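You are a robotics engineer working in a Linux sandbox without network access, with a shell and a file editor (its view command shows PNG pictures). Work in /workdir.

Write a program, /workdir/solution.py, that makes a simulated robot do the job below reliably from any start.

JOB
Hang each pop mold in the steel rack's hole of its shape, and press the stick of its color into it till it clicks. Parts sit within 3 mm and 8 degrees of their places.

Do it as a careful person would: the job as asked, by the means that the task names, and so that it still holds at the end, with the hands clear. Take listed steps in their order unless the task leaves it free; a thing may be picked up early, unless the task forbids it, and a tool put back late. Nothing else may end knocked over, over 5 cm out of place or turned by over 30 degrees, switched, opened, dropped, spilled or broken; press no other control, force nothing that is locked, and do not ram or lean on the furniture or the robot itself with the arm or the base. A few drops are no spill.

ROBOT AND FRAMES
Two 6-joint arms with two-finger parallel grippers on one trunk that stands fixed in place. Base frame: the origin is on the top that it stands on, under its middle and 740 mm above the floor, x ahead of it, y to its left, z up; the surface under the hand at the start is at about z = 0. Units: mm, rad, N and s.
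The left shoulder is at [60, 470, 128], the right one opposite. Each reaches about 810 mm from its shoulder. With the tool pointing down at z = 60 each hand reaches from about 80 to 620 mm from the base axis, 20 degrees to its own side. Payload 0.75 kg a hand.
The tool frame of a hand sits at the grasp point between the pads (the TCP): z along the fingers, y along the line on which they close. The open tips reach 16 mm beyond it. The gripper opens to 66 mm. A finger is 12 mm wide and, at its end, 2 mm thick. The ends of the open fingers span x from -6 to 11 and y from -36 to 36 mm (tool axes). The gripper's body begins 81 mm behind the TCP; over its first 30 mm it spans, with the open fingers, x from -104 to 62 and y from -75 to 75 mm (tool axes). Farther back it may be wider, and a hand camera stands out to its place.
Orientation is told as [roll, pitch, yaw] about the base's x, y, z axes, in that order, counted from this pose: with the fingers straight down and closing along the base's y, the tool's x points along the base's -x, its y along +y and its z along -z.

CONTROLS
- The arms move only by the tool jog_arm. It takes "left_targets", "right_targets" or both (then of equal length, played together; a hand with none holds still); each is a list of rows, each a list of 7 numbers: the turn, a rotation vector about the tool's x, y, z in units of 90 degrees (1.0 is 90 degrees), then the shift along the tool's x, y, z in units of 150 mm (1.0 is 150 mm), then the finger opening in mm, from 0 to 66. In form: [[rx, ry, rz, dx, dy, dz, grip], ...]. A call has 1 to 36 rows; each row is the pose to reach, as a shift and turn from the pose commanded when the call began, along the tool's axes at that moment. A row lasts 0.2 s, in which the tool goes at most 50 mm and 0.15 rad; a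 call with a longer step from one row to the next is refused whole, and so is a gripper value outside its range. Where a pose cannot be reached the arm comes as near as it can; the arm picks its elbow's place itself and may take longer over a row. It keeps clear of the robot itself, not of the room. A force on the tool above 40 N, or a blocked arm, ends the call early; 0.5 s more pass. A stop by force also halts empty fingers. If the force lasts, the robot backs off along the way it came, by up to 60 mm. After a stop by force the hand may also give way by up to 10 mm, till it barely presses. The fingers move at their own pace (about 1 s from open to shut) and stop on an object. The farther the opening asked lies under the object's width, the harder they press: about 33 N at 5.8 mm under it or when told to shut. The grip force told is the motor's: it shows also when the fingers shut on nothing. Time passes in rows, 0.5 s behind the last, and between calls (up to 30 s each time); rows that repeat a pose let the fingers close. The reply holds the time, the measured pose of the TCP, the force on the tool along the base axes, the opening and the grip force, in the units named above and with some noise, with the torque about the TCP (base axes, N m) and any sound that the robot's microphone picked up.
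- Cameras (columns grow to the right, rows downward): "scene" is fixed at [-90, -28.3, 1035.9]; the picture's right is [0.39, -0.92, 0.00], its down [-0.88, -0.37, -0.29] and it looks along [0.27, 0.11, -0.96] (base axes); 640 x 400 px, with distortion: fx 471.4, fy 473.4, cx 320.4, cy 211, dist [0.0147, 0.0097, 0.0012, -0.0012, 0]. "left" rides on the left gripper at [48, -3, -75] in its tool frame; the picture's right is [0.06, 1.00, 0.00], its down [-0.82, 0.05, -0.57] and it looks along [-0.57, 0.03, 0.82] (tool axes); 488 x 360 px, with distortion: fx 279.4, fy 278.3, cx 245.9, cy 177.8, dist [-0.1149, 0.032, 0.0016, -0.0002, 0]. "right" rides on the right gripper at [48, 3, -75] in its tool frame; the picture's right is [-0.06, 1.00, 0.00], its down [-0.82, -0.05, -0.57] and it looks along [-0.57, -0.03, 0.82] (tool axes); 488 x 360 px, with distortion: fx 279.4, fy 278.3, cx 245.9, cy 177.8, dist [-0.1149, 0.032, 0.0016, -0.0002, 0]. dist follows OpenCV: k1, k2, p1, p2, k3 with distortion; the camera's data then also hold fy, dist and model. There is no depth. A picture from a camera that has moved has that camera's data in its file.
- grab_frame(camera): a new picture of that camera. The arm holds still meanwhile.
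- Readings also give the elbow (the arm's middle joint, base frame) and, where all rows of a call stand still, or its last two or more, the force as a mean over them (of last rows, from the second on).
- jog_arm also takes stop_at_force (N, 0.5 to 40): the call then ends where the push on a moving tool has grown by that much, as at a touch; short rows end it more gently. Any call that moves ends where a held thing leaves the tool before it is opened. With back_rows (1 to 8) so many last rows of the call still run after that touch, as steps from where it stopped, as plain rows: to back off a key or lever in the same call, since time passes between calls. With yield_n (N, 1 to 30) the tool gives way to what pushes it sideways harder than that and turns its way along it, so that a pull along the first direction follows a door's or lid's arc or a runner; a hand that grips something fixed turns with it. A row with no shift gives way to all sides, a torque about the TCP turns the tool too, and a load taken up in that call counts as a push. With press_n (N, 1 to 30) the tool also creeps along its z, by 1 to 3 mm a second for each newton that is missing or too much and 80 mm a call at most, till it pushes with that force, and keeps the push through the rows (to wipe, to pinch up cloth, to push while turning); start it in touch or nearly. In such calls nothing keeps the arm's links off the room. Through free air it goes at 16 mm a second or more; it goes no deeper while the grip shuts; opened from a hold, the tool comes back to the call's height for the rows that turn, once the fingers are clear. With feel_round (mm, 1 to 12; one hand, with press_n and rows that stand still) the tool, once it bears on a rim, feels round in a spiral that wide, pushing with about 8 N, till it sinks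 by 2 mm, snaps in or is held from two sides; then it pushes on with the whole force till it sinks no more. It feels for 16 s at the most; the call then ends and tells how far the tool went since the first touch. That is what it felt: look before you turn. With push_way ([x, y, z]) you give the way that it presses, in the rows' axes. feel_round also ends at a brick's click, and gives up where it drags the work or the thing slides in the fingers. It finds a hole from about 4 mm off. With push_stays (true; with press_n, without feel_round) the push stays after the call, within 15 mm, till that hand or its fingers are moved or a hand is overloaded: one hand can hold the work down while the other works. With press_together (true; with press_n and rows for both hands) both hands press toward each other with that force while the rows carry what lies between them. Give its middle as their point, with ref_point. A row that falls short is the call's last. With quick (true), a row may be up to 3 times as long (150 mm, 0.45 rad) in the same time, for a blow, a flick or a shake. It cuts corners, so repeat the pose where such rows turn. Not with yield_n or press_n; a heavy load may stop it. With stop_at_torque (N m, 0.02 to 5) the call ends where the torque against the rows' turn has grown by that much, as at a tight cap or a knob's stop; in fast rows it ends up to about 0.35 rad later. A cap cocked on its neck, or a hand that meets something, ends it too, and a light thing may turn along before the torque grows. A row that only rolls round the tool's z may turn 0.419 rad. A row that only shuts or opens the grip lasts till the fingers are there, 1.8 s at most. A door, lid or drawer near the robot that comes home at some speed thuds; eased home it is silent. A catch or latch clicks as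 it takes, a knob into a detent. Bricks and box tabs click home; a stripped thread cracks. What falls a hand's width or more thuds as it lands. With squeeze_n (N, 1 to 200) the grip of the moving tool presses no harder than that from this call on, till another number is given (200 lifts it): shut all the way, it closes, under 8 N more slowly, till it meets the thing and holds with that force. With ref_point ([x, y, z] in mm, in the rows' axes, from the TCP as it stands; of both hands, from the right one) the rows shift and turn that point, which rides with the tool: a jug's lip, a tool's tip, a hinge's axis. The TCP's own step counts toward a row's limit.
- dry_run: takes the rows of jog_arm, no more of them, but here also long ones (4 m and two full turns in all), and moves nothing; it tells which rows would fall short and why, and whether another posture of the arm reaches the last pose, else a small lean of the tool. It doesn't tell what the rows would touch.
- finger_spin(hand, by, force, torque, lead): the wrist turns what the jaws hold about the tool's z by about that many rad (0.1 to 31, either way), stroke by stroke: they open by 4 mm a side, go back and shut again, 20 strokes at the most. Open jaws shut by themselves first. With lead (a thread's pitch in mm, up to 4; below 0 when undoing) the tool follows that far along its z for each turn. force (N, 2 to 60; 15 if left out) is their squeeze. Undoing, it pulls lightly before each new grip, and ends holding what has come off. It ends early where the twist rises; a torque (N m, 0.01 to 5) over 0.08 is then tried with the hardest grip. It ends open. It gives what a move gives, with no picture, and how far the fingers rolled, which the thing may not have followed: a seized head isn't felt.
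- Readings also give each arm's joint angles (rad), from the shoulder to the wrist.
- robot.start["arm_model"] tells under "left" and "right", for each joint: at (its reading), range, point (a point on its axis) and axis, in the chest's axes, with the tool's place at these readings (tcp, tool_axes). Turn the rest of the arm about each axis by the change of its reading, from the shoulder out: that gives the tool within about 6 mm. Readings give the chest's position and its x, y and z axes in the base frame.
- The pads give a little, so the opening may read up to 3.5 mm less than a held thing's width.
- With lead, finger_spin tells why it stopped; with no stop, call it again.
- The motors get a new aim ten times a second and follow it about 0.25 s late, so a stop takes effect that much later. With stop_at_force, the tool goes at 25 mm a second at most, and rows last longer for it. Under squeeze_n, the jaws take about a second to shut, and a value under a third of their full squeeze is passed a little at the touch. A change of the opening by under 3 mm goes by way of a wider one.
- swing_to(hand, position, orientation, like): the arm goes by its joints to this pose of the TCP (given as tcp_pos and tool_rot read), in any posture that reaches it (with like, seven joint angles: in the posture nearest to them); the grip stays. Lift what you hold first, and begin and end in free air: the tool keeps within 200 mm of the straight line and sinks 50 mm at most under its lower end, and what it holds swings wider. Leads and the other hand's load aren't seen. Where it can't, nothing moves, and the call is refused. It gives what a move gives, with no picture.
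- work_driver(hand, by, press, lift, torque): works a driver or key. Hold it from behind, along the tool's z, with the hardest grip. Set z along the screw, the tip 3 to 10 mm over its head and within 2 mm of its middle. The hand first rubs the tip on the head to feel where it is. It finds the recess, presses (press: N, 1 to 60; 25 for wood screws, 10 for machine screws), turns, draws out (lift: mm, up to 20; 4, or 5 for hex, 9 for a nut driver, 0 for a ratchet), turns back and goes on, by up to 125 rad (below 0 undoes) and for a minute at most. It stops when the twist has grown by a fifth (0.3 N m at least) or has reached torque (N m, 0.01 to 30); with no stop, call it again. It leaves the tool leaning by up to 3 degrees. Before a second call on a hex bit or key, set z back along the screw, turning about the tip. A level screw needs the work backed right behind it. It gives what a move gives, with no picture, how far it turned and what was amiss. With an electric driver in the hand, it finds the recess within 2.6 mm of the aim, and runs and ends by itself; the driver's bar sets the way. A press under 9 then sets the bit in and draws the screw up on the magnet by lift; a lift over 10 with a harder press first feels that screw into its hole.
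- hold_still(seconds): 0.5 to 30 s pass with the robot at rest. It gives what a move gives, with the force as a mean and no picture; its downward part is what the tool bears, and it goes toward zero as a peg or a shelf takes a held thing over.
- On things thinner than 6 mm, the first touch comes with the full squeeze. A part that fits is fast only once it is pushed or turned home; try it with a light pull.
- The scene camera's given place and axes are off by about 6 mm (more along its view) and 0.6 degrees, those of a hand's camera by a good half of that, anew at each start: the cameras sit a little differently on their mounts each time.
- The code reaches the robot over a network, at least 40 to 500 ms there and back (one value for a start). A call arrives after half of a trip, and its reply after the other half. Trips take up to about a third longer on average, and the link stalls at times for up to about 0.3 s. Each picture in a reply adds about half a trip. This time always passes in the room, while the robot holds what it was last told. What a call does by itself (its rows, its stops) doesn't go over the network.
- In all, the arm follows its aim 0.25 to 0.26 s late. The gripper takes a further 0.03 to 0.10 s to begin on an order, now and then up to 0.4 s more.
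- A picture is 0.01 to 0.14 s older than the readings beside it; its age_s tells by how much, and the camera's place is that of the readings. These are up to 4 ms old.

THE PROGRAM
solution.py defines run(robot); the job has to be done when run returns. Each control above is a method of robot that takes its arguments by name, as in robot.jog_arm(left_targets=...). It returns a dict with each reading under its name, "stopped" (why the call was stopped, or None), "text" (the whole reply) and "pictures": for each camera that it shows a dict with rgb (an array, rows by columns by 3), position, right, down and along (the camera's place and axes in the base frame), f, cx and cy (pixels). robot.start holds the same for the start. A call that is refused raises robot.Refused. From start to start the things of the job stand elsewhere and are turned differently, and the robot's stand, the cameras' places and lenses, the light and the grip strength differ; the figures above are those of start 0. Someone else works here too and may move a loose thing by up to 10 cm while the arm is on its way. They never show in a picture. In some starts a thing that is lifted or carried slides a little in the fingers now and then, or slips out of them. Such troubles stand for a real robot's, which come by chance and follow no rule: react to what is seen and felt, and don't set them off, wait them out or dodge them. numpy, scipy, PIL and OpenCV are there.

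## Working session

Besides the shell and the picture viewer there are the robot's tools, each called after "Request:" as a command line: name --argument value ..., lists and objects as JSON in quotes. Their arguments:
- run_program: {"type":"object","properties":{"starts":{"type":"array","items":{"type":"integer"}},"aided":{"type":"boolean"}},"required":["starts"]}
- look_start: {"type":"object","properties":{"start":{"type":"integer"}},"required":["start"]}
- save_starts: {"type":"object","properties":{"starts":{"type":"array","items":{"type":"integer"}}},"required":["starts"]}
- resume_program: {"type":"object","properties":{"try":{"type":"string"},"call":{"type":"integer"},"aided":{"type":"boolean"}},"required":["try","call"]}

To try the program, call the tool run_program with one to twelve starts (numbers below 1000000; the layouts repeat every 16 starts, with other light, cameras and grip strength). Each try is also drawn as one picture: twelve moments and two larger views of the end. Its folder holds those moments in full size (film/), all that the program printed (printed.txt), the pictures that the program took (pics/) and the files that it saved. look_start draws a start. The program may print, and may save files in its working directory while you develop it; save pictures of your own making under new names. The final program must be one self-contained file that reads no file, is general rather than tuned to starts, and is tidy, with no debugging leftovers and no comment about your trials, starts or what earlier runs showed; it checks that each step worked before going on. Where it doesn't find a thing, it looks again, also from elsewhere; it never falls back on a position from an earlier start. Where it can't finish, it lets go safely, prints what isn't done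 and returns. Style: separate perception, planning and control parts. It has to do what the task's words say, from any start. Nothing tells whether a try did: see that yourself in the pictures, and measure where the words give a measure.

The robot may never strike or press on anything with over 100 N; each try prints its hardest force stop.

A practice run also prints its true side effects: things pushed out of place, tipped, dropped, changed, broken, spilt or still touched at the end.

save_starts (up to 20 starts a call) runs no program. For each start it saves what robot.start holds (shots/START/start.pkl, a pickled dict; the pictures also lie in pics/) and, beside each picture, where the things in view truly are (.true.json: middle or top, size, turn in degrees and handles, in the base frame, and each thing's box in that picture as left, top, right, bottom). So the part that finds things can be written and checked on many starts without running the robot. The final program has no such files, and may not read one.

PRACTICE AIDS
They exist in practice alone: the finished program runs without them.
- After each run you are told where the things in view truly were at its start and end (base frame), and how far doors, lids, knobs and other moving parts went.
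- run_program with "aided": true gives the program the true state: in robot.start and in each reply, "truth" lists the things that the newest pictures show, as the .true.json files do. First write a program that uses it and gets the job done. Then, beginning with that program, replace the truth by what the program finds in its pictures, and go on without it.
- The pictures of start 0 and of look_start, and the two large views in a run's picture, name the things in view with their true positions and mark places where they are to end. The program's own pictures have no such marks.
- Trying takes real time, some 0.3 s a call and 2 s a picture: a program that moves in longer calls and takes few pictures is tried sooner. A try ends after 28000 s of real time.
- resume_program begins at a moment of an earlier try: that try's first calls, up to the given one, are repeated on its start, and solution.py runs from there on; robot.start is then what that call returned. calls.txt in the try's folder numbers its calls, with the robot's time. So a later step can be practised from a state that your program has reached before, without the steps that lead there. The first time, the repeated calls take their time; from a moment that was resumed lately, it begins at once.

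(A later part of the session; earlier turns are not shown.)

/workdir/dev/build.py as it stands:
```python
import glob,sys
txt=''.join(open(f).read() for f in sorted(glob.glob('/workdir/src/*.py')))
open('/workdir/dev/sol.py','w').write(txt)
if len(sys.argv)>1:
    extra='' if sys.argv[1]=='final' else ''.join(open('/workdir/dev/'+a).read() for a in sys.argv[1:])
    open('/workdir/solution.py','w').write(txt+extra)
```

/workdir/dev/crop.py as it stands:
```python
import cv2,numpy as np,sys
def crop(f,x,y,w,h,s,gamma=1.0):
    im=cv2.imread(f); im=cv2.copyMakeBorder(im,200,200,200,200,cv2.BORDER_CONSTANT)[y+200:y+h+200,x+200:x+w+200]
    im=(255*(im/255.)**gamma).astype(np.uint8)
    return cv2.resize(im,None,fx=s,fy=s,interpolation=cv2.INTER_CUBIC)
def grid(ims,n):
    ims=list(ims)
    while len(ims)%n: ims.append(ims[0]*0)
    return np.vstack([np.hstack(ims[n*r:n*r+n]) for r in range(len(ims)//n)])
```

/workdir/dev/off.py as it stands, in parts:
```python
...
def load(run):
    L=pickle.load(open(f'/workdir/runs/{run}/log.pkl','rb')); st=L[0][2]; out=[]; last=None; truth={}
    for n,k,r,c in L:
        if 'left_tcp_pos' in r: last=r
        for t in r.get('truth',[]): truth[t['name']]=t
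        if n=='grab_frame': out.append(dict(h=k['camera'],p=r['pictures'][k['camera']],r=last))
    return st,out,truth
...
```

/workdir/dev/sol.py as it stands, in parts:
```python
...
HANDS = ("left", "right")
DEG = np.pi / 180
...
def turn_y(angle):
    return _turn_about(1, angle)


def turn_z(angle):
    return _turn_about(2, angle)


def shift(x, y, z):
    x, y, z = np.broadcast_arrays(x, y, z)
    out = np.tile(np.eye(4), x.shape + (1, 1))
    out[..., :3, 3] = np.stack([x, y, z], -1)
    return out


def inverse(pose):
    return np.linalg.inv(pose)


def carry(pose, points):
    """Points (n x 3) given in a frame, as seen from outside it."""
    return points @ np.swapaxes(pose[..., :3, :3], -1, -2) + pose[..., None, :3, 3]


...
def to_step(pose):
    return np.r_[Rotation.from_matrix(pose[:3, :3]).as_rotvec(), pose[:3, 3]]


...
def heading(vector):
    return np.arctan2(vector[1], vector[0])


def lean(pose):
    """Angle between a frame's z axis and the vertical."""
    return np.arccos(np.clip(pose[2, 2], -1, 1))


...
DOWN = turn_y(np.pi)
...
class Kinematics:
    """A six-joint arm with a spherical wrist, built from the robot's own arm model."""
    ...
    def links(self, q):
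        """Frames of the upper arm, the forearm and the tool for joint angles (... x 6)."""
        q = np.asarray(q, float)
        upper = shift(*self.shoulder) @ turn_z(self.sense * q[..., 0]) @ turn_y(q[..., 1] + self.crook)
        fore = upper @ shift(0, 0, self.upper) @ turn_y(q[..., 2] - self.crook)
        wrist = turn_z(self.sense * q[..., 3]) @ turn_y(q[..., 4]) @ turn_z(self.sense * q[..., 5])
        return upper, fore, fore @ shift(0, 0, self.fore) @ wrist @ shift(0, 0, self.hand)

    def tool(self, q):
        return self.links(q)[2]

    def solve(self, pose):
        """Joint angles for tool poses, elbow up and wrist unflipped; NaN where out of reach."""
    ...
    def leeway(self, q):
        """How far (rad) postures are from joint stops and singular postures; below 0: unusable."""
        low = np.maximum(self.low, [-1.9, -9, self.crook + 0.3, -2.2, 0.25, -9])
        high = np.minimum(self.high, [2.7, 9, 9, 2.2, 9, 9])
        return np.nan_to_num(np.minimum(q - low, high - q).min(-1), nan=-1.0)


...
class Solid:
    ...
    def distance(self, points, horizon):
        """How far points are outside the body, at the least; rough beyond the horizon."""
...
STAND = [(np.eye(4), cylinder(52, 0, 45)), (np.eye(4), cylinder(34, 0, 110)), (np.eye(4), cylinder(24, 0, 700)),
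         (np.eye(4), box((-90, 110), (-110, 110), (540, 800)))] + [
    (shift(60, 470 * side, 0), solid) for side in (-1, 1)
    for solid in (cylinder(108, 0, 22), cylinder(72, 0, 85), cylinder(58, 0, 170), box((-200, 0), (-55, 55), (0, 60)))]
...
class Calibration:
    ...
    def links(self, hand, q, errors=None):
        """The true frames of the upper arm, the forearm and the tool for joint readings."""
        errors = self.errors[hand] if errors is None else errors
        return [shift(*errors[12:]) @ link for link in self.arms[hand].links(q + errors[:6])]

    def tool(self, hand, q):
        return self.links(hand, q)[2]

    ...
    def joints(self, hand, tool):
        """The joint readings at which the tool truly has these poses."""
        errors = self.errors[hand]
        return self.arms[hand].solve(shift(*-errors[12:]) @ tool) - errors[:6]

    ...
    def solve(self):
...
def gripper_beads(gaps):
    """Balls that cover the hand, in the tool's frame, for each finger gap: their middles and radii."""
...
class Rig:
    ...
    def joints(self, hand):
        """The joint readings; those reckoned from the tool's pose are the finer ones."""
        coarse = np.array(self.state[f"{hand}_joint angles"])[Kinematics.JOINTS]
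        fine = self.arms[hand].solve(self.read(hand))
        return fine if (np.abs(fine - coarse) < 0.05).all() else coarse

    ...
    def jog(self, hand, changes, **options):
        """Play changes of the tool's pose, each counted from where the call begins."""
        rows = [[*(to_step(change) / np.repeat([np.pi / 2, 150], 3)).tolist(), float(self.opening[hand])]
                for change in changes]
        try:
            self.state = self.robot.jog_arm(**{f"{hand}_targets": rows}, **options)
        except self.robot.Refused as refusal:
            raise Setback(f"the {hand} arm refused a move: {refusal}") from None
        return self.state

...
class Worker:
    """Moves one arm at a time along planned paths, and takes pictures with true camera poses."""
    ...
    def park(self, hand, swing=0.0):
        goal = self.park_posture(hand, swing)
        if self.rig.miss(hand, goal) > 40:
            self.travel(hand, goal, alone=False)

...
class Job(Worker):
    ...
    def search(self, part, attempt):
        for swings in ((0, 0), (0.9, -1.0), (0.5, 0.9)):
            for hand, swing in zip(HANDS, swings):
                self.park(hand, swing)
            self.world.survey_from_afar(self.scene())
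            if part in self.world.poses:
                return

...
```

```bash
cd /workdir && grep -n "DRY" -A4 runs/005_start1/say.txt | head -30; cat dev/q2.py; cat lsttruth.py; python3 - <<'E'
import json
t=json.load(open('shots/7/pics/000_scene.true.json')) if False else None
import glob; print(glob.glob('shots/7/**',recursive=True))
E
```

```text
73:DRY every row is in reach
74-left t 107.2 cmd [290.  101.8 333.6] err [0.1 3.3 5.7] [ 0.4  0.1 -0.3] F [0.2, 0.8, 2.3] gap 29.9 0.0 None []
75-left t 110.2 cmd [290.   45.8 298.6] err [-0.8  4.2 -2.6] [ 1.2  0.7 -0.1] F [-3.9, 5.7, -2.7] gap 29.9 0.0 None []
76-left t 112.9 cmd [290.  169.6 376. ] err [ 1.9  0.2 -5.7] [ 1.2  1.6 -0.1] F [-0.1, -1.8, -3.4] gap 29.9 0.1 None []
77-left t 114.1 cmd [290.  169.6 376. ] err [ 1.9  0.2 -5.3] [ 1.1  1.5 -0.1] F [-0.1, -2.2, -2.0] gap 29.9 0.0 None []
--
80:DRY every row is in reach
81-left t 119.9 cmd [290.  101.8 333.6] err [0.  2.  4.8] [ 0.3 -0.  -0.3] F [0.6, -0.3, 2.5] gap 29.9 0.1 None []
82-left t 122.9 cmd [290.   45.8 298.6] err [ 0.5  2.1 -1.8] [ 1.   0.6 -0.2] F [-3.9, 4.2, -3.3] gap 29.9 0.1 None []
83-left t 125.6 cmd [290.  169.6 376. ] err [ 2.2 -1.1 -4.9] [ 1.3  1.6 -0.1] F [0.0, -0.7, -4.1] gap 29.9 0.1 None []
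84-left t 127.0 cmd [290.  141.4 411.4] err [2.7 2.6 1.1] [ 0.9  0.7 -0.4] F [-4.6, 4.1, -5.9] gap 29.9 0.2 None []
--
87:DRY every row is in reach
88-left t 132.8 cmd [290.   84.9 354.9] err [1.3 2.2 3.8] [ 0.6  0.1 -0.5] F [1.7, -0.1, 3.8] gap 29.9 0.1 None []
89-left t 135.8 cmd [290.   38.2 308.2] err [-0.1  2.   4.4] [ 0.7  0.2 -0.5] F [1.4, 0.4, 3.0] gap 29.9 0.0 None []
90-left t 138.5 cmd [290.  141.4 411.4] err [ 3.7 -1.3 -5.4] [ 1.7  1.6 -0.2] F [-0.2, -0.3, -4.1] gap 29.9 0.0 None []
91-left t 142.4 cmd [290.  141.4 411.4] err [ 4.1 -0.8 -3.4] [ 1.4  1.  -0.3] F [0.4, 0.5, -2.0] gap 29.9 0.0 None []
--
94:DRY every row is in reach
95-left t 145.6 cmd [290.   84.9 354.9] err [0.4 1.5 2.8] [ 0.5  0.5 -0.3] F [1.1, -0.8, 3.0] gap 29.9 0.1 None []
96-left t 148.6 cmd [290.   38.2 308.2] err [0.9 2.  4.5] [ 0.5  0.3 -0.3] F [2.2, 0.1, 3.5] gap 29.9 0.2 None []
97-left t 151.4 cmd [290.  141.4 411.4] err [ 2.2 -1.  -5.8] [ 1.5  1.7 -0.3] F [-1.2, -1.0, -4.6] gap 29.9 0.1 None []
98-left t 155.2 cmd [290.  106.  439.6] err [2.5 0.2 1.6] [1.  1.1 0.4] F [-5.1, 7.3, -9.9] gap 29.9 0.1 None []
--
101:DRY every row is in reach
102-left t 158.6 cmd [290.   63.6 371.8] err [ 5.1 -1.1 -4.2] [1.5 1.3 0.4] F [6.6, -8.8, 7.6] gap 29.9 0.1 None []
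103-left t 161.5 cmd [290.   28.6 315.8] err [1.4 1.4 3.7] [0.6 0.5 0.2] F [0.9, 0.0, 3.5] gap 29.9 0.1 None []
104-left t 164.3 cmd [290.  106.  439.6] err [-0.9 -1.   2.1] [ 1.   0.5 -0.4] F [-6.7, 6.9, -10.1] gap 29.9 0.1 None []
# offline: planner feasibility with true poses (stick heading from the scene survey)
from off import *
import json
def T(s):
    D={}
    for c in ['scene','left','right']:
        for t in json.load(open(f'/workdir/shots/{s}/pics/000_{c}.true.json'))['things']: D[t['name'].replace(' pop','')]=t
    return D
def world(s):
    st=pickle.load(open(f'/workdir/shots/{s}/start.pkl','rb')); t=T(s); w=World(); v=View(st['pictures']['scene'])
    P=lambda n,z: shift(*t[n]['centre'][:2],z)@turn_z(t[n]['yaw']*DEG)
    w.furniture['rack']=P('steel mold rack',72)
    if 'drying block' in t: w.furniture['block']=P('drying block',52)
    w.furniture['leaflet']=P('ice leaflet',0)@shift(0,-96.5,0) if 'ice leaflet' in t else find_leaflet(v)
    for p in PARTS:
        if p.name not in t: continue
        x=t[p.name]; c=np.array(x['centre'])
        if x['tilt']<10: pose=P(p.name,82 if isinstance(p,Mold) else 58)
        else:
            base=p.lying if isinstance(p,Mold) else p.on_blade[0] if x['tilt']<90 else p.on_handle[x['tilt']<111]
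            cands=[turn_z((x['yaw']+a)*DEG)@base for a in ((0,180) if x['tilt']>113 or x['tilt']<90 else range(0,360,20))]
            cands=[moved(q,np.r_[c[:2]-carry(q,np.array([[0,0,-41. if isinstance(p,Mold) else -2]]))[0,:2],0]) for q in cands]
            own=v.mask(p.colour).astype(np.float32)*2-1
            pose=max(cands,key=lambda q:cv2.matchTemplate(np.pad(own,8),v.paint(np.zeros(own.shape,np.uint8),q,p.solids).astype(np.float32),cv2.TM_CCORR).max())
        w.note(p,pose,True)
    arms={h:Kinematics(st['arm_model'][h],np.array(st['chest position'])) for h in HANDS}
    cal=Calibration(arms,{h:inverse(readpose(st,h))@View(st['pictures'][h]).told for h in HANDS})
    return w,Planner(cal,w)
if __name__=='__main__':
  for s in map(int,sys.argv[1:]):
    w,pl=world(s); out=[]; t0=time.time()
    for p in PARTS:
        if p in w.poses:
            txt=p.name[0]+p.name.split()[1][0]+':'
            for _ in range(4):
                r=pl._route; costs=[]
                def spy(*a):
                    x=r(*a); costs.append(x[0] if x else np.inf); return x
                pl._route=spy; leg=pl.route(p); pl._route=r
                if leg is None: txt+='NONE'; break
                txt+=f"{leg.hand[0].upper()}{180-lean(leg.start@leg.grasp)/DEG:.0f}>{180-lean(leg.place@leg.grasp)/DEG:.0f}({min(costs):.0f})"
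                w.note(p,leg.place,True)
                if leg.home: break
            out.append(txt)
        w.note(p,w.home(p),True); w.placed.add(p)
    print(s,round(time.time()-t0),*out,flush=True)
import json,sys,pickle,glob
for s in sys.argv[1:]:
    T={}
    for c in ['scene','left','right']:
        for t in json.load(open(f'shots/{s}/pics/000_{c}.true.json'))['things']: T[t['name']]=t
    d=pickle.load(open(f'shots/{s}/start.pkl','rb'))
    print('==',s,'shoulders',d['arm_model']['left']['point'][1],d['arm_model']['right']['point'][1],d['chest position'],'cam',d['pictures']['scene']['position'],d['pictures']['scene']['f'])
    for n,t in sorted(T.items(),key=lambda kv:kv[0].split()[-1]):
        ex={k:v for k,v in t.items() if k not in('name','centre','size','yaw','tilt','foot_top_z','box')}
        print(f"  {n[:16]:16s}",[int(x) for x in t['centre']],int(t['yaw']),t['tilt'], ex if ex else '', end=';')
    print()
['shots/7/', 'shots/7/start.pkl', 'shots/7/pics', 'shots/7/pics/000_scene.png', 'shots/7/pics/000_left.json', 'shots/7/pics/000_left.png', 'shots/7/pics/000_scene.json', 'shots/7/pics/000_scene.true.json', 'shots/7/pics/000_right.true.json', 'shots/7/pics/000_right.png', 'shots/7/pics/000_left.true.json', 'shots/7/pics/000_right.json']
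```

```bash
cd /workdir && cat > dev/guard.py <<'E'


# ---- dev only: probe the self-collision guard
import pickle
def run(robot):
    w = Worker(robot); rig = w.rig
    for h in HANDS: w.park(h)
    rng = np.random.default_rng(0); out = []
    while len(out) < 520:
        h = HANDS[len(out) % 2]; arm = rig.arms[h]
        mast = len(out) >= 400
        az = rng.uniform(-150, 60) * DEG * arm.side
        centre = arm.shoulder * [1, 1, 0]
        if mast: centre = np.zeros(3); az = rng.uniform(-70, 130) * DEG * arm.side
        z = rng.choice([25, 50, 80, 110, 160, 220, 300], p=[.25,.15,.2,.15,.1,.1,.05])
        R = turn_z(rng.uniform(0, 2 * np.pi)) @ turn_y(rng.uniform(0, 55) * DEG) @ turn_z(rng.uniform(0, 2 * np.pi)) @ DOWN
        rs = np.linspace(330, 60, 28)
        tools = np.array([shift(*(centre + [r * np.cos(az), r * np.sin(az), z])) @ R for r in rs])
        q = arm.solve(tools); ok = arm.leeway(q) > 0.0
        ok &= np.r_[True, np.abs(np.diff(q, axis=0)).max(1) < 0.5]
        first = np.argmax(ok)
        n = np.argmin(np.r_[ok[first:], False])
        if not ok.any() or n < 10 or first > 10: continue
        q = q[first:first + n]
        start = rig.joints(h)
        qs = np.vstack([np.linspace(start, q[0], 9)[1:-1], q])
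        T = arm.tool(qs)
        rows = [[*(to_step(c) / np.repeat([np.pi / 2, 150], 3)).tolist(), 66.0] for c in inverse(arm.tool(start)) @ T]
        try: text = robot.dry_run(**{h + '_targets': rows})['text']
        except robot.Refused as e: text = 'REFUSED ' + str(e)
        out.append((h, qs, text, mast))
    pickle.dump((out, robot.start['arm_model'], robot.start['chest position']), open('guard.pkl', 'wb'))
E
python3 dev/build.py guard.py
```

```text
(no output)
```

Request:
run_program --starts '[7]' --aided true

```text
start 7: the program ran to its end; ended at 198 s after 522 calls; force stops 0; side effects: none; picture: runs/009_start7/film.png
truly, at the start (base frame, mm): steel mold rack middle [196.0, 172.0, 36.0], turned -88.0 degrees; red pop mold middle [348.0, 154.0, 41.0], turned -117.0 degrees; yellow pop mold middle [42.0, 204.0, 41.0], turned 104.0 degrees; green pop mold middle [197.0, 461.0, 41.0], turned -169.0 degrees; purple pop mold middle [362.0, 257.0, 41.0], turned -34.0 degrees; orange pop mold middle [341.0, 393.0, 41.0], turned 164.0 degrees; red pop stick middle [151.0, -307.0, 56.0], turned 35.0 degrees; yellow pop stick middle [382.0, 52.0, 27.0], turned 22.0 degrees; green pop stick middle [407.0, 120.0, 23.0], turned -39.0 degrees; purple pop stick middle [24.0, -274.0, 27.0], turned 136.0 degrees; orange pop stick middle [332.0, -349.0, 27.0], turned 1.0 degrees; ice pop leaflet middle [590.0, 44.0, 133.0], turned -92.0 degrees; drying block middle [195.0, -205.0, 26.0], turned -90.0 degrees
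truly, at the end (base frame, mm): steel mold rack middle [196.0, 172.0, 36.0], turned -88.0 degrees; red pop mold middle [348.0, 154.0, 41.0], turned -117.0 degrees; yellow pop mold middle [42.0, 204.0, 41.0], turned 104.0 degrees; green pop mold middle [197.0, 461.0, 41.0], turned -169.0 degrees; purple pop mold middle [362.0, 257.0, 41.0], turned -34.0 degrees; orange pop mold middle [341.0, 393.0, 41.0], turned 164.0 degrees; red pop stick middle [151.0, -307.0, 56.0], turned 35.0 degrees; yellow pop stick middle [382.0, 52.0, 27.0], turned 22.0 degrees; green pop stick middle [407.0, 120.0, 23.0], turned -39.0 degrees; purple pop stick middle [24.0, -274.0, 27.0], turned 136.0 degrees; orange pop stick middle [332.0, -349.0, 27.0], turned 1.0 degrees; drying block middle [195.0, -205.0, 26.0], turned -90.0 degrees; pop bag carton middle [620.0, 590.0, 85.0], turned -97.0 degrees
```

```bash
cd /workdir && cat > dev/g1.py <<'E'
from off import *
import re,collections
out,model,chest=pickle.load(open('/workdir/runs/009_start7/guard.pkl','rb'))
arms={h:Kinematics(model[h],np.array(chest)) for h in HANDS}
if __name__=='__main__':
    C=collections.Counter()
    for h,qs,text,mast in out:
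        C[(mast,re.sub(r'[-\d.]+','#',text)[:160])]+=1
    for k,v in C.most_common(14): print(v,k)
    for h,qs,text,mast in out[:6]: print(len(qs),text[:600])
E
cd dev && python3 g1.py
```

```text
60 (False, 'every row is in reach')
29 (True, 'every row is in reach')
24 (False, "right hand would fall short: row #, #, #, #, #, #, #, #, # (row #: the arm would meet the robot's body; short by # mm and # rad; no clear posture reaches the la")
16 (False, "right hand would fall short: row #, #, #, #, #, #, #, #, #, # (row #: the arm would meet the robot's body; short by # mm and # rad; no clear posture reaches the")
15 (False, "left hand would fall short: row #, #, #, #, #, #, #, #, # (row #: the arm would meet the robot's body; short by # mm and # rad; no clear posture reaches the las")
14 (False, "left hand would fall short: row #, #, #, #, #, #, #, #, #, # (row #: the arm would meet the robot's body; short by # mm and # rad; no clear posture reaches the ")
14 (False, "right hand would fall short: row #, #, #, #, #, #, #, #, #, #, # (row #: the arm would meet the robot's body; short by # mm and # rad; no clear posture reaches ")
13 (False, "right hand would fall short: row #, #, #, #, #, #, #, # (row #: the arm would meet the robot's body; short by # mm and # rad; no clear posture reaches the last ")
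12 (False, "left hand would fall short: row #, #, #, #, #, #, #, #, #, #, #, # (row #: the arm would meet the robot's body; short by # mm and # rad; no clear posture reache")
12 (False, "left hand would fall short: row #, #, #, #, #, #, #, # (row #: the arm would meet the robot's body; short by # mm and # rad; no clear posture reaches the last p")
12 (False, 'left hand would fall short: row #, #, #, #, #, #, #, #, #, #, #, #, #, #, #, #, #, #, #, #, #, #, #, #, #, #, #, # (row #: joint # at its end (# is at the shoul')
12 (False, "left hand would fall short: row #, #, #, #, #, #, # (row #: the arm would meet the robot's body; short by # mm and # rad; no clear posture reaches the last pose")
11 (False, 'right hand would fall short: row #, #, #, #, #, #, #, #, #, #, #, #, #, #, #, #, #, #, #, #, #, #, #, #, #, #, #, # (row #: joint # at its end (# is at the shou')
11 (False, "right hand would fall short: row #, #, #, #, #, #, # (row #: the arm would meet the robot's body; short by # mm and # rad; no clear posture reaches the last pos")
35 left hand would fall short: row 26, 27, 28, 29, 30, 31, 32, 33, 34, 35 (row 26: the arm would meet the robot's body; short by 6.0 mm and 0.0 rad; no clear posture reaches the last pose from here)
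35 right hand would fall short: row 31, 32, 33, 34, 35 (row 31: the arm would meet the robot's body; short by 6.0 mm and 0.0 rad; no clear posture reaches the last pose from here)
35 left hand would fall short: row 27, 28, 29, 30, 31, 32, 33, 34, 35 (row 27: the arm would meet the robot's body; short by 6.0 mm and 0.0 rad; no clear posture reaches the last pose from here)
35 every row is in reach
35 left hand would fall short: row 6, 7, 8, 9, 10, 11, 12, 13, 14, 15, 16, 17, 18, 19, 20, 21, 22, 23, 24, 25, 26, 27, 28, 29, 30, 31, 32, 33, 34, 35 (row 6: joint 6 at its end (1 is at the shoulder); short by 33.0 mm and 1.745 rad; no clear posture reaches the last pose from here)
19 right hand would fall short: row 7, 8, 9, 10, 11, 12, 13, 14, 15, 16, 17, 18, 19 (row 7: joint 6 at its end (1 is at the shoulder); short by 6.0 mm and 0.733 rad; another posture of the arm reaches the last pose)
```

```bash
cd /workdir/dev && cat > g2.py <<'E'
from g1 import *
B=[];OK=[]
C=collections.Counter()
for h,qs,text,mast in out:
    m=re.search(r'\(row (\d+): ([^;]*); short by ([\d.]+) mm',text)
    if not m:
        OK+= [(h,q,mast) for q in qs[7:]]; continue
    r=int(m.group(1))-1; why=m.group(2); C[(mast,why,r>=8)]+=1
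    if r>=8:
        OK+=[(h,q,mast) for q in qs[7:r]]
        s=min(float(m.group(3))/10,1)
        B.append((h,qs[r]*(1-s)+qs[r-1]*s,why,mast))
if __name__=='__main__':
    print(C)
    for h,q,why,mast in sorted(B,key=lambda b:(b[3],b[2],round(arms[b[0]].tool(b[1])[2,3])))[::4]:
        a=arms[h]; T=a.tool(q); c=np.zeros(3) if mast else a.shoulder*[1,1,0]
        P=carry(T,np.array([[0,0,z] for z in (0,-50,-100,-150,-200)],float))-c
        loc=carry(inverse(T),np.array([c+[0,0,T[2,3]+60]]))[0]
        print(h[0],int(mast),why[-12:],'z',round(T[2,3]),'slant',round(180-lean(T)/DEG),'r',np.round(np.hypot(P[:,0],P[:,1])),'az',round(heading(P[0])/DEG*a.side),'dir in tool',round(heading(loc)/DEG),'q',q[1:3])
E
python3 g2.py
```

```text
Counter({(False, "the arm would meet the robot's body", True): 254, (False, 'joint 6 at its end (1 is at the shoulder)', False): 80, (True, "the arm would meet the robot's body", True): 58, (True, 'joint 6 at its end (1 is at the shoulder)', False): 20, (True, "the arm would meet the robot's body", False): 10, (False, "the arm would meet the robot's body", False): 6, (True, 'the arm is stretched', False): 2, (True, 'joint 5 at its end (1 is at the shoulder)', False): 1})
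l 0 robot's body z 25 slant 2 r [146. 146. 147. 148. 148.] az 21 dir in tool -169 q [-0.45  2.75]
r 0 robot's body z 25 slant 49 r [124. 154. 187. 222. 257.] az 51 dir in tool -27 q [0.16 2.46]
r 0 robot's body z 25 slant 11 r [170. 161. 153. 144. 136.] az -83 dir in tool 5 q [-0.49  2.79]
r 0 robot's body z 25 slant 38 r [150. 171. 194. 220. 246.] az -27 dir in tool -110 q [0.03 2.48]
l 0 robot's body z 25 slant 9 r [194. 190. 186. 183. 180.] az -141 dir in tool 66 q [-0.31  2.65]
r 0 robot's body z 25 slant 28 r [140. 162. 185. 207. 230.] az -23 dir in tool -48 q [-0.07  2.52]
l 0 robot's body z 25 slant 16 r [168. 180. 192. 204. 217.] az 37 dir in tool 113 q [-0.17  2.54]
r 0 robot's body z 25 slant 22 r [175. 181. 188. 197. 207.] az 26 dir in tool 110 q [-0.17  2.59]
r 0 robot's body z 25 slant 11 r [186. 179. 171. 164. 158.] az 12 dir in tool 134 q [-0.39  2.72]
r 0 robot's body z 25 slant 9 r [189. 181. 174. 166. 158.] az 30 dir in tool -56 q [-0.39  2.72]
l 0 robot's body z 25 slant 47 r [225. 192. 161. 133. 109.] az -24 dir in tool -56 q [-0.24  2.96]
r 0 robot's body z 25 slant 20 r [170. 167. 165. 165. 167.] az 7 dir in tool 41 q [-0.32  2.71]
r 0 robot's body z 25 slant 0 r [166. 166. 166. 166. 166.] az -4 dir in tool 141 q [-0.37  2.69]
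l 0 robot's body z 25 slant 30 r [154. 175. 197. 220. 243.] az -99 dir in tool 107 q [-0.02  2.48]
r 0 robot's body z 25 slant 54 r [188. 185. 190. 204. 224.] az 31 dir in tool -71 q [0.14 2.58]
r 0 robot's body z 25 slant 39 r [149. 153. 163. 178. 197.] az -39 dir in tool -21 q [-0.08  2.65]
r 0 robot's body z 25 slant 0 r [150. 150. 150. 150. 150.] az -33 dir in tool -156 q [-0.44  2.74]
l 0 robot's body z 25 slant 34 r [160. 168. 181. 196. 215.] az -8 dir in tool -87 q [-0.07  2.58]
r 0 robot's body z 25 slant 52 r [175. 181. 195. 216. 241.] az 23 dir in tool 148 q [0.16 2.52]
l 0 robot's body z 25 slant 6 r [167. 171. 175. 179. 184.] az -143 dir in tool 37 q [-0.3   2.64]
l 0 robot's body z 25 slant 9 r [179. 180. 181. 183. 184.] az 42 dir in tool -110 q [-0.29  2.64]
r 0 robot's body z 25 slant 11 r [165. 168. 172. 176. 180.] az 59 dir in tool 82 q [-0.3   2.66]
r 0 robot's body z 25 slant 30 r [258. 236. 214. 194. 174.] az -145 dir in tool -127 q [-0.23  2.71]
l 0 robot's body z 50 slant 1 r [156. 157. 157. 158. 159.] az -16 dir in tool -36 q [-0.49  2.67]
l 0 robot's body z 50 slant 12 r [160. 160. 161. 163. 165.] az 18 dir in tool 44 q [-0.45  2.66]
l 0 robot's body z 50 slant 23 r [140. 136. 136. 138. 143.] az -62 dir in tool -42 q [-0.5   2.74]
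r 0 robot's body z 50 slant 38 r [140. 164. 190. 216. 244.] az 16 dir in tool -34 q [-0.05  2.46]
r 0 robot's body z 50 slant 25 r [180. 164. 149. 135. 124.] az -79 dir in tool -152 q [-0.58  2.8 ]
l 0 robot's body z 50 slant 45 r [230. 197. 165. 135. 108.] az 10 dir in tool -95 q [-0.47  2.92]
r 0 robot's body z 50 slant 50 r [156. 181. 210. 241. 275.] az 36 dir in tool -102 q [0.12 2.38]
l 0 robot's body z 50 slant 18 r [130. 126. 125. 125. 127.] az -61 dir in tool 13 q [-0.6   2.77]
r 0 robot's body z 80 slant 51 r [140. 122. 115. 121. 138.] az -85 dir in tool 37 q [-0.4   2.81]
l 0 robot's body z 80 slant 31 r [149. 169. 190. 213. 236.] az -27 dir in tool 66 q [-0.2   2.43]
r 0 robot's body z 80 slant 22 r [138. 156. 174. 192. 211.] az -62 dir in tool -20 q [-0.32  2.48]
r 0 robot's body z 80 slant 14 r [147. 135. 124. 112. 100.] az 23 dir in tool -138 q [-0.83  2.74]
r 0 robot's body z 80 slant 34 r [130. 113. 102.  98. 101.] az -8 dir in tool -36 q [-0.76  2.82]
l 0 robot's body z 80 slant 13 r [154. 143. 133. 122. 112.] az -56 dir in tool 39 q [-0.78  2.72]
l 0 robot's body z 80 slant 37 r [100. 118. 140. 165. 191.] az -10 dir in tool -42 q [-0.33  2.59]
r 0 robot's body z 80 slant 29 r [154. 175. 197. 219. 242.] az 30 dir in tool -44 q [-0.19  2.4 ]
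r 0 robot's body z 80 slant 24 r [130. 119. 110. 105. 104.] az -80 dir in tool -156 q [-0.79  2.77]
r 0 robot's body z 80 slant 20 r [136. 140. 145. 152. 161.] az -42 dir in tool -131 q [-0.52  2.62]
r 0 robot's body z 80 slant 46 r [120. 153. 187. 222. 257.] az 2 dir in tool 176 q [-0.05  2.41]
l 0 robot's body z 80 slant 15 r [155. 162. 171. 179. 188.] az 15 dir in tool 68 q [-0.43  2.53]
r 0 robot's body z 80 slant 32 r [180. 155. 131. 108.  87.] az 54 dir in tool 98 q [-0.85  2.84]
r 0 robot's body z 80 slant 53 r [135. 139. 154. 176. 205.] az 20 dir in tool 179 q [-0.14  2.61]
l 0 robot's body z 80 slant 50 r [140. 125. 120. 127. 144.] az 37 dir in tool 51 q [-0.4   2.79]
l 0 robot's body z 80 slant 14 r [155. 167. 180. 192. 204.] az 42 dir in tool -77 q [-0.37  2.48]
r 0 robot's body z 80 slant 24 r [150. 138. 128. 120. 116.] az -137 dir in tool 30 q [-0.73  2.74]
l 0 robot's body z 80 slant 49 r [190. 172. 162. 160. 166.] az 7 dir in tool 52 q [-0.32  2.71]
r 0 robot's body z 80 slant 33 r [120. 118. 123. 133. 148.] az -56 dir in tool -24 q [-0.53  2.7 ]
r 0 robot's body z 110 slant 30 r [106. 122. 140. 160. 182.] az 42 dir in tool -70 q [-0.47  2.53]
r 0 robot's body z 110 slant 10 r [104. 112. 121. 130. 138.] az -123 dir in tool -70 q [-0.7   2.57]
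l 0 robot's body z 110 slant 32 r [ 90. 111. 135. 159. 184.] az -11 dir in tool -62 q [-0.46  2.53]
r 0 robot's body z 110 slant 38 r [130. 128. 134. 146. 162.] az 30 dir in tool -5 q [-0.52  2.62]
r 0 robot's body z 110 slant 24 r [107. 104. 105. 109. 117.] az -92 dir in tool -34 q [-0.78  2.66]
r 0 robot's body z 110 slant 12 r [ 86.  92.  99. 106. 114.] az -41 dir in tool -5 q [-0.81  2.63]
l 0 robot's body z 110 slant 20 r [ 96. 110. 125. 140. 156.] az 18 dir in tool 122 q [-0.61  2.56]
l 0 robot's body z 110 slant 14 r [100.  89.  77.  67.  56.] az -43 dir in tool 128 q [-1.12  2.72]
r 0 robot's body z 110 slant 36 r [150. 125. 102.  84.  73.] az -138 dir in tool -51 q [-0.99  2.8 ]
l 0 robot's body z 110 slant 13 r [90. 90. 91. 94. 98.] az 7 dir in tool -176 q [-0.89  2.66]
l 0 robot's body z 110 slant 11 r [100. 102. 104. 107. 111.] az 15 dir in tool 108 q [-0.83  2.63]
l 0 robot's body z 160 slant 35 r [ 74.  89. 110. 134. 159.] az 26 dir in tool 79 q [-0.63  2.48]
r 0 robot's body z 160 slant 29 r [ 69.  74.  86. 102. 121.] az -16 dir in tool 31 q [-0.81  2.52]
l 0 robot's body z 160 slant 40 r [126. 102.  84.  76.  81.] az 28 dir in tool -68 q [-0.98  2.66]
l 1 robot's body z 25 slant 51 r [159. 127. 100.  83.  82.] az 10 dir in tool -30 q [0.88 1.11]
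r 1 robot's body z 25 slant 29 r [100. 109. 122. 138. 156.] az 65 dir in tool 130 q [0.2  2.16]
l 1 robot's body z 25 slant 1 r [106. 105. 104. 103. 102.] az 120 dir in tool -126 q [0.32 1.85]
l 1 robot's body z 50 slant 27 r [149. 135. 124. 116. 112.] az 44 dir in tool 178 q [0.49 1.56]
l 1 robot's body z 50 slant 52 r [ 68. 107. 146. 186. 225.] az 43 dir in tool 74 q [0.24 2.21]
r 1 robot's body z 50 slant 42 r [134. 107.  86.  74.  77.] az 43 dir in tool 117 q [0.68 1.32]
l 1 robot's body z 80 slant 39 r [146. 115.  83.  52.  24.] az -61 dir in tool -23 q [0.6  1.34]
r 1 robot's body z 80 slant 38 r [104.  81.  65.  60.  71.] az 18 dir in tool 24 q [0.32 1.79]
r 1 robot's body z 80 slant 14 r [ 75.  86.  97. 109. 120.] az 72 dir in tool 85 q [0.13 1.93]
l 1 robot's body z 80 slant 48 r [ 66. 102. 139. 176. 213.] az 12 dir in tool -104 q [0.36 1.83]
l 1 robot's body z 110 slant 2 r [87. 89. 91. 93. 95.] az 21 dir in tool 167 q [0.32 1.53]
r 1 robot's body z 110 slant 7 r [109. 104.  98.  93.  88.] az 50 dir in tool -147 q [0.22 1.68]
r 1 robot's body z 110 slant 7 r [108. 113. 118. 123. 128.] az 88 dir in tool -146 q [0.03 1.94]
l 1 robot's body z 220 slant 41 r [78. 47. 19. 27. 57.] az 25 dir in tool 31 q [0.64 0.81]
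```

```bash
cd /workdir/dev && cat > g3.py <<'E'
from g2 import *
from scipy.optimize import least_squares
def frames(items):
    U=[];F=[];T=[]
    for h,q,*_ in items:
        a=arms[h]; u,f,t=a.links(q); c=shift(*-(a.shoulder*[1,1,0])); U.append(c@u);F.append(c@f);T.append(c@t)
    return map(np.array,(U,F,T))
b=[x for x in B if not x[3]]; U,F,T=frames(b)
ok=[x for x in OK if not x[2]][::3]; U2,F2,T2=frames(ok)
def caps(P,c):  # vertical capsule z0,z1,r
    z=np.clip(P[...,2],min(c[0],c[1]),max(c[0],c[1])); return np.sqrt(P[...,0]**2+P[...,1]**2+(P[...,2]-z)**2)-c[2]
def model(x,U,T,n):
    S=x[:4*n].reshape(n,4); S=np.vstack([S,S*[1,-1,1,1]]); P=carry(T,S[:,:3])
    d=np.min([caps(P,c) for c in x[4*n:-1].reshape(-1,3)],0)-S[:,3]
    L=np.einsum('nij,nkj->nki',np.swapaxes(U[:,:3,:3],1,2),P-U[:,None,:3,3]); z=np.clip(L[...,2],0,306); d2=np.sqrt(L[...,0]**2+L[...,1]**2+(L[...,2]-z)**2)-x[-1]-S[:,3]
    return np.minimum(d,d2).min(1)
rng=np.random.default_rng(0)
for n in (2,3,5):
  best=None
  for trial in range(6):
    S=np.c_[rng.normal(0,8,n),rng.uniform(0,25,n),np.linspace(0,-130,n)+rng.normal(0,8,n),np.full(n,25.)]
    x0=np.r_[S.ravel(),0,10,110,0,80,70,35]
    r=least_squares(lambda x: np.r_[model(x,U,T,n),np.minimum(model(x,U2,T2,n),0),(x-x0)*.02],x0,loss='soft_l1',f_scale=3,max_nfev=60)
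    if best is None or r.cost<best.cost: best=r
  e=model(best.x,U,T,n); print(n,best.cost,np.percentile(e,[0,2,10,50,90,98,100]),model(best.x,U2,T2,n).min()); print(best.x[:4*n].reshape(n,4),best.x[4*n:])
E
timeout 560 python3 g3.py
```

```text
2 3877.130023565987 [-15.18 -13.24  -8.3    1.01  12.85  22.    43.02] -13.673515854418177
[[ -0.29  33.74 -25.62  22.88]
 [ -4.13  29.9  -86.69  47.61]] [ -0.    18.96 123.4    0.    73.13  63.99  48.19]
3 3865.9451565763006 [-15.45 -13.23  -8.47   0.91  12.72  21.93  43.05] -13.922325850973962
[[  -0.15   33.95  -25.52   23.88]
 [  -4.12   30.59  -84.21   47.32]
 [  27.74    0.93 -113.75   27.45]] [ -0.    19.27 122.15   0.    80.    70.    46.5 ]
5 3681.1256545024094 [-17.39 -13.33  -8.16   0.69  12.52  22.58  43.6 ] -13.13127267089385
[[  -0.15   33.16  -23.69   34.02]
 [  20.14   68.69  -63.22   15.25]
 [ -15.77   28.51 -101.51   61.03]
 [  -5.96   12.26 -106.12   25.27]
 [  92.78   25.99  -83.03  -22.63]] [ -0.    17.52 111.63  -0.    84.23  54.19  37.11]
```

```bash
cd /workdir/dev && cat > g4.py <<'E'
from g2 import *
def parts(h,q):
    a=arms[h]; u,f,t=a.links(q); P,R=gripper_beads([66.]); P=carry(t,P[0])
    out=[]
    for k,(pose,s) in enumerate(STAND):
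        d=s.distance(carry(inverse(pose),P),200)-R; out.append((d.min(),k,d.argmin()))
    along=np.clip((P-a.shoulder)@u[:3,2],0,a.upper); own=np.linalg.norm(P-a.shoulder-along[:,None]*u[:3,2],axis=1)-R-44
    out.append((own.min(),99,own.argmin()))
    return min(out),P
beads=gripper_beads([66.])[0][0]
D=collections.defaultdict(list)
for h,q,why,mast in B:
    (d,k,i),P=parts(h,q); D[(k%4 if 4<=k<99 else k-10,tuple(np.abs(beads[i][2:]).round()))].append(d)
for k in sorted(D): print(k,len(D[k]),np.percentile(D[k],[0,25,50,75,100]).round())
ok=[parts(h,q)[0][0] for h,q,m in OK[::5]]; print(np.percentile(ok,[0,1,5,10]))
E
python3 g4.py
```

```text
(-10, (np.float64(2.0),)) 2 [1. 1. 2. 2. 2.]
(-10, (np.float64(14.0),)) 1 [5. 5. 5. 5. 5.]
(-9, (np.float64(2.0),)) 1 [-3. -3. -3. -3. -3.]
(-9, (np.float64(14.0),)) 1 [4. 4. 4. 4. 4.]
(-9, (np.float64(16.0),)) 3 [-3. -3. -3. -1.  0.]
(-9, (np.float64(50.0),)) 1 [-14. -14. -14. -14. -14.]
(-9, (np.float64(98.0),)) 7 [-25. -14.  -8.  -7.  -2.]
(-9, (np.float64(135.0),)) 3 [-15. -14. -14. -14. -13.]
(-8, (np.float64(50.0),)) 3 [-30. -22. -14. -10.  -6.]
(-8, (np.float64(98.0),)) 19 [-42. -30. -24. -15.   4.]
(-8, (np.float64(135.0),)) 9 [-31. -19. -13. -11.  15.]
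(-8, (np.float64(140.0),)) 1 [-53. -53. -53. -53. -53.]
(-8, (np.float64(195.0),)) 7 [-51. -48. -31. -17.  -4.]
(0, (np.float64(2.0),)) 14 [12. 14. 18. 21. 29.]
(0, (np.float64(8.0),)) 7 [10. 14. 15. 24. 28.]
(0, (np.float64(14.0),)) 12 [15. 19. 20. 23. 27.]
(0, (np.float64(16.0),)) 40 [-5.  7. 13. 26. 47.]
(0, (np.float64(28.0),)) 1 [27. 27. 27. 27. 27.]
(0, (np.float64(50.0),)) 9 [ 6. 13. 18. 22. 28.]
(0, (np.float64(98.0),)) 3 [-8.  4. 17. 19. 22.]
(1, (np.float64(2.0),)) 1 [21. 21. 21. 21. 21.]
(1, (np.float64(14.0),)) 2 [37. 38. 38. 39. 40.]
(1, (np.float64(16.0),)) 6 [ 4.  7. 19. 34. 36.]
(1, (np.float64(28.0),)) 2 [31. 33. 34. 36. 38.]
(1, (np.float64(50.0),)) 4 [15. 20. 23. 26. 28.]
(1, (np.float64(70.0),)) 1 [22. 22. 22. 22. 22.]
(1, (np.float64(80.0),)) 3 [-1.  8. 18. 19. 21.]
(1, (np.float64(98.0),)) 14 [16. 19. 23. 24. 32.]
(1, (np.float64(135.0),)) 1 [26. 26. 26. 26. 26.]
(2, (np.float64(2.0),)) 3 [-19. -16. -12. -11. -10.]
(2, (np.float64(8.0),)) 5 [-23. -13.   8.   9.  22.]
(2, (np.float64(16.0),)) 4 [-23. -14.  -8.  -1.   8.]
(2, (np.float64(50.0),)) 28 [-29. -23. -14.  -3.  39.]
(2, (np.float64(70.0),)) 2 [-17.  -8.   2.  12.  22.]
(2, (np.float64(80.0),)) 7 [-3.  7. 11. 21. 24.]
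(2, (np.float64(98.0),)) 53 [-43. -13.  -1.  12.  32.]
(2, (np.float64(135.0),)) 14 [-36. -17. -10.  15.  26.]
(2, (np.float64(140.0),)) 1 [-6. -6. -6. -6. -6.]
(2, (np.float64(195.0),)) 3 [ 5.  5.  5.  7. 10.]
(3, (np.float64(14.0),)) 1 [17. 17. 17. 17. 17.]
(3, (np.float64(16.0),)) 1 [31. 31. 31. 31. 31.]
(3, (np.float64(50.0),)) 7 [11. 15. 17. 18. 24.]
(89, (np.float64(16.0),)) 2 [-7. -7. -7. -7. -7.]
(89, (np.float64(98.0),)) 3 [-14. -14. -14. -10.  -5.]
[-47.41 -24.71  -0.54  14.9 ]
```

```bash
cd /workdir/dev && cat > g5.py <<'E'
from g2 import *
n=0
for h,qs,text,mast in out:
    m=re.search(r'\(row (\d+): ([^;]*); short by ([\d.]+) mm',text)
    if m and 'joint 6' in m.group(2):
        a=arms[h]; r=int(m.group(1))-1; T=a.tool(qs); q0=qs[0]-(qs[1]-qs[0]); T0=a.tool(q0)
        print(r,[to_step(inverse(T0)@t)[:3] for t in T[r-1:r+1]],qs[r],m.group(3)); n+=1
        if n>8: break
import json
for s in range(16):
    D={}
    for c in ['scene','left','right']:
        for t in json.load(open(f'/workdir/shots/{s}/pics/000_{c}.true.json'))['things']: D[t['name'].replace(' pop','')]=t
    L=sorted((round(min(np.hypot(t['centre'][0]-60,abs(t['centre'][1])-470),999)),n,round(t['tilt'])) for n,t in D.items() if n.endswith(('mold','stick')))
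    M=sorted((round(np.hypot(t['centre'][0],t['centre'][1])),n) for n,t in D.items() if n.endswith(('mold','stick')))
    print(s,L[:2],M[0])
E
python3 g5.py
```

```text
5 [array([0.11, 0.56, 2.78]), array([-0.13, -0.68, -2.82])] [ 1.82  0.26  1.7   0.14  1.63 -1.59] 33.0
6 [array([-0.72, -0.18, -2.89]), array([0.76, 0.31, 2.71])] [ 0.79  0.    1.43  0.53  1.98 -2.53] 6.0
7 [array([-0.07,  0.08,  2.98]), array([ 0.06, -0.09, -2.86])] [-0.69  0.13  2.14  0.11  0.86  2.66] 5.0
7 [array([1.18, 0.05, 2.79]), array([-1.27,  0.13, -2.59])] [ 0.74  0.4   1.69  0.56  1.79 -2.77] 5.0
7 [array([-0.01,  0.03,  2.87]), array([ 0.  , -0.04, -2.99])] [ 0.38  0.14  2.13 -0.02  0.88 -2.9 ] 3.0
7 [array([-0.04,  0.15, -2.82]), array([ 0.05, -0.18,  3.05])] [ 1.71 -0.02  1.63  0.03  1.65 -1.52] 21.0
6 [array([0.74, 0.59, 2.84]), array([-0.88, -0.57, -2.64])] [ 1.14  0.44  1.61  0.29  1.78 -2.36] 12.0
7 [array([0.61, 0.36, 2.78]), array([-0.7 , -0.43, -2.96])] [ 1.72  0.22  2.02  0.53  1.19 -1.77] 26.0
7 [array([ 0.1 , -0.01, -2.77]), array([-0.12,  0.01,  3.11])] [ 1.96  0.04  2.04 -0.09  1.08 -1.17] 28.0
0 [(160, 'red mold', 0), (168, 'orange mold', 0)] (226, 'yellow stick')
1 [(182, 'purple mold', 0), (226, 'orange stick', 2)] (219, 'red stick')
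2 [(203, 'yellow stick', 109), (217, 'yellow mold', 0)] (154, 'green mold')
3 [(190, 'green mold', 0), (217, 'green stick', 116)] (93, 'purple stick')
4 [(137, 'yellow mold', 0), (148, 'orange mold', 0)] (258, 'green stick')
5 [(165, 'green mold', 0), (165, 'purple stick', 0)] (90, 'orange stick')
6 [(221, 'orange mold', 0), (229, 'purple stick', 116)] (144, 'green stick')
7 [(137, 'green mold', 0), (187, 'red stick', 3)] (208, 'yellow mold')
8 [(142, 'purple mold', 0), (156, 'purple stick', 66)] (130, 'red stick')
9 [(157, 'green stick', 63), (183, 'red mold', 0)] (215, 'yellow mold')
10 [(239, 'orange stick', 116), (263, 'purple mold', 0)] (230, 'green mold')
11 [(227, 'red stick', 116), (228, 'purple mold', 0)] (122, 'yellow mold')
12 [(171, 'orange mold', 82), (197, 'red stick', 3)] (129, 'green stick')
13 [(147, 'orange mold', 0), (191, 'yellow mold', 0)] (103, 'green mold')
14 [(170, 'orange mold', 0), (239, 'red mold', 0)] (221, 'red stick')
15 [(184, 'orange mold', 0), (215, 'red mold', 0)] (209, 'purple stick')
```

```bash
cd /workdir && tail -3 runs/008_start7/say.txt; ls runs/008_start7/pics | wc -l; du -sh runs; df -h /workdir | tail -1; python3 - <<'E'
import json
t=json.load(open('shots/7/pics/000_scene.true.json'))
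print(t.keys()); print(t['things'][0]); print(t['things'][1]); print(t['things'][6])
E
cat dev/p2.py | head -30; cat dev/crop.py
```

```text
533 put yellow stick [200.3  48.7  91. ] True
535 SETBACK yellow stick the yellow mold is not where it was
535 real 1551 cpu 78 sim 1139.2
250
398M	runs
/dev/vda        252G  2.0G   80G   3% /
dict_keys(['time_s', 'things'])
{'name': 'steel mold rack', 'centre': [196.0, 172.0, 36.0], 'size': [340.0, 100.0, 72.0], 'yaw': -88.0, 'tilt': 0, 'foot_top_z': [0.0, 72.0], 'box': [147, 156, 289, 233]}
{'name': 'red pop mold', 'centre': [348.0, 154.0, 41.0], 'size': [50.0, 50.0, 82.0], 'yaw': -117.0, 'tilt': 0, 'foot_top_z': [0.0, 82.0], 'box': [235, 127, 256, 155]}
{'name': 'red pop stick', 'centre': [151.0, -307.0, 56.0], 'size': [54.0, 54.0, 96.0], 'yaw': 35.0, 'tilt': 3, 'foot_top_z': [7.0, 106.0], 'box': [383, 256, 406, 279]}
from off import *
def partviews(run):
    st,its,truth=load(run); cal=pickle.load(open(f'/workdir/dev/cal_{run}.pkl','rb')); out=[]
    for h in HANDS:
        L=[i for i in its if i['h']==h][7:]
        names=[n for n,t in truth.items() if n.endswith(('mold','stick')) and ((t['centre'][1]>0)==(h=='left'))]
        for k,it in enumerate(L):
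            v=mkview(cal,it); n=names[k//4]; out.append((n,truth[n],v))
    return out
def overlay(v,part,pose,s=1.8,w=80):
    e=part_edges(v,part,pose,2.0); e=e[v.unscreened(e.points,pose)]
    im=show(v,s); px=v.project(e.points,pose); dots(im,px[e.outline],s,(255,255,255),0); dots(im,px[~e.outline],s,(255,255,0),0)
    u=(np.clip(v.project(part.middle[None]*0.5,pose)[0],0,v.size)*s).astype(int); w=int(w*s)
    return cv2.copyMakeBorder(im,w,w,w,w,0)[u[1]:u[1]+2*w,u[0]:u[0]+2*w].copy()
if __name__=='__main__':
    run,kind=sys.argv[1:3]; ims=[]
    for n,t,v in partviews(run):
        if not n.endswith(kind): continue
        part=Part(kind,n.split()[0]); t0=time.time()
        g=silhouette_guesses(v,part,around=(t['centre'],100)); t1=time.time()
        fits=[fit_part(v,part,p,near(p,10*DEG,20),(8,6,4,3,2,2)) for s,p in g]
        if not fits: print(n,'none'); continue
        f=max(fits,key=lambda f:f.support)
        print(n,np.array([s for s,p in g]),np.array([x.quality for x in fits]),f.pose[:3,3],round(lean(f.pose)/DEG,1),t['centre'],t['tilt'],round(t1-t0,2),round(time.time()-t1,2))
        ims.append(overlay(v,part,f.pose))
    cv2.imwrite('/workdir/view/a.png',grid(ims,4))
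import cv2,numpy as np,sys
def crop(f,x,y,w,h,s,gamma=1.0):
    im=cv2.imread(f); im=cv2.copyMakeBorder(im,200,200,200,200,cv2.BORDER_CONSTANT)[y+200:y+h+200,x+200:x+w+200]
    im=(255*(im/255.)**gamma).astype(np.uint8)
    return cv2.resize(im,None,fx=s,fy=s,interpolation=cv2.INTER_CUBIC)
def grid(ims,n):
    ims=list(ims)
    while len(ims)%n: ims.append(ims[0]*0)
    return np.vstack([np.hstack(ims[n*r:n*r+n]) for r in range(len(ims)//n)])
```

```bash
cd /workdir && for r in runs/007* runs/004* runs/008* runs/009*; do echo $r $(ls -l --time-style=full-iso $r/pics 2>/dev/null| awk '{print $7}' | sort | sed -n '2p;$p' | cut -c1-8) $(stat -c %y $r/solution.py | cut -c12-19) $(stat -c %y $r/film.png | cut -c12-19) $(tail -1 $r/calls.txt) $(grep -h real $r/say.txt 2>/dev/null| tail -1); done; python3 - <<'E'
import pickle,numpy as np
d=pickle.load(open('runs/008_start7/log.pkl','rb'))
L=d['log']
t=0
for i,(n,k,e) in enumerate(L[:120]):
    if 'time' in e:
        rows=k.get('left_targets') or k.get('right_targets')
        print(i,len(rows),round(e['time']-t,1),end=' | '); t=e['time']
    else: print(i,'pic',end=' | ')
E
```

```text
runs/007_start12 00:00:00 00:00:00 19:48:03 00:00:00 113 212.3 s jog_arm
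runs/007_start7 00:00:00 00:00:00 19:48:08 00:00:00 113 227.3 s jog_arm
runs/007_start9 00:00:00 00:00:00 19:48:07 00:00:00 113 226.7 s jog_arm
runs/004_start1 00:00:00 00:00:00 19:24:34 00:00:00 101 184.6 s grab_frame
runs/004_start11 00:00:00 00:00:00 19:24:30 00:00:00 52 108.2 s grab_frame
runs/004_start2 00:00:00 00:00:00 19:24:30 00:00:00 101 191.4 s grab_frame
runs/008_start7 00:00:00 00:00:00 21:49:31 00:00:00 535 1139.5 s grab_frame 535 real 1551 cpu 78 sim 1139.2
runs/009_start7 00:00:00 00:00:00 22:19:26 00:00:00 522 198.1 s dry_run
0 13 7.5 | 1 8 2.5 | 2 pic | 3 15 5.6 | 4 pic | 5 30 7.8 | 6 pic | 7 32 8.4 | 8 pic | 9 32 7.9 | 10 pic | 11 36 8.9 | 12 6 2.1 | 13 pic | 14 23 6.2 | 15 pic | 16 21 5.8 | 17 pic | 18 29 7.3 | 19 36 8.2 | 20 pic | 21 36 9.4 | 22 5 1.8 | 23 pic | 24 11 4.3 | 25 pic | 26 9 3.5 | 27 pic | 28 36 9.1 | 29 34 7.6 | 30 pic | 31 17 5.3 | 32 pic | 33 36 8.9 | 34 6 2.1 | 35 pic | 36 28 7.4 | 37 14 3.7 | 38 pic | 39 5 5.4 | 40 pic | 41 2 4.5 | 42 8 2.4 | 43 4 1.7 | 44 4 1.7 | 45 6 2.1 | 46 4 1.7 | 47 4 1.6 | 48 2 1.7 | 49 2 1.3 | 50 12 3.2 | 51 pic | 52 23 6.2 | 53 pic | 54 14 4.3 | 55 4 1.6 | 56 pic | 57 5 2.5 | 58 4 1.8 | 59 4 1.7 | 60 4 1.6 | 61 4 1.7 | 62 6 2.1 | 63 4 1.6 | 64 4 1.7 | 65 4 1.7 | 66 4 1.6 | 67 6 2.1 | 68 6 2.0 | 69 4 1.7 | 70 4 1.6 | 71 4 1.7 | 72 4 1.7 | 73 2 1.5 | 74 11 3.0 | 75 2 1.4 | 76 16 4.3 | 77 pic | 78 13 4.3 | 79 pic | 80 11 8.4 | 81 pic | 82 5 4.4 | 83 pic | 84 2 2.6 | 85 8 2.5 | 86 4 1.8 | 87 4 1.7 | 88 6 2.1 | 89 4 1.7 | 90 4 1.7 | 91 2 1.9 | 92 2 1.4 | 93 12 3.2 | 94 pic | 95 10 3.7 | 96 pic | 97 9 3.3 | 98 4 1.6 | 99 pic | 100 4 2.2 | 101 4 1.6 | 102 4 1.6 | 103 4 1.9 | 104 4 1.7 | 105 6 2.1 | 106 4 1.7 | 107 4 1.8 | 108 4 1.7 | 109 6 2.0 | 110 4 1.8 | 111 6 2.0 | 112 2 1.5 | 113 11 3.0 | 114 2 1.3 | 115 10 3.1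 | 116 pic | 117 20 7.5 | 118 pic | 119 10 4.9 | 
```

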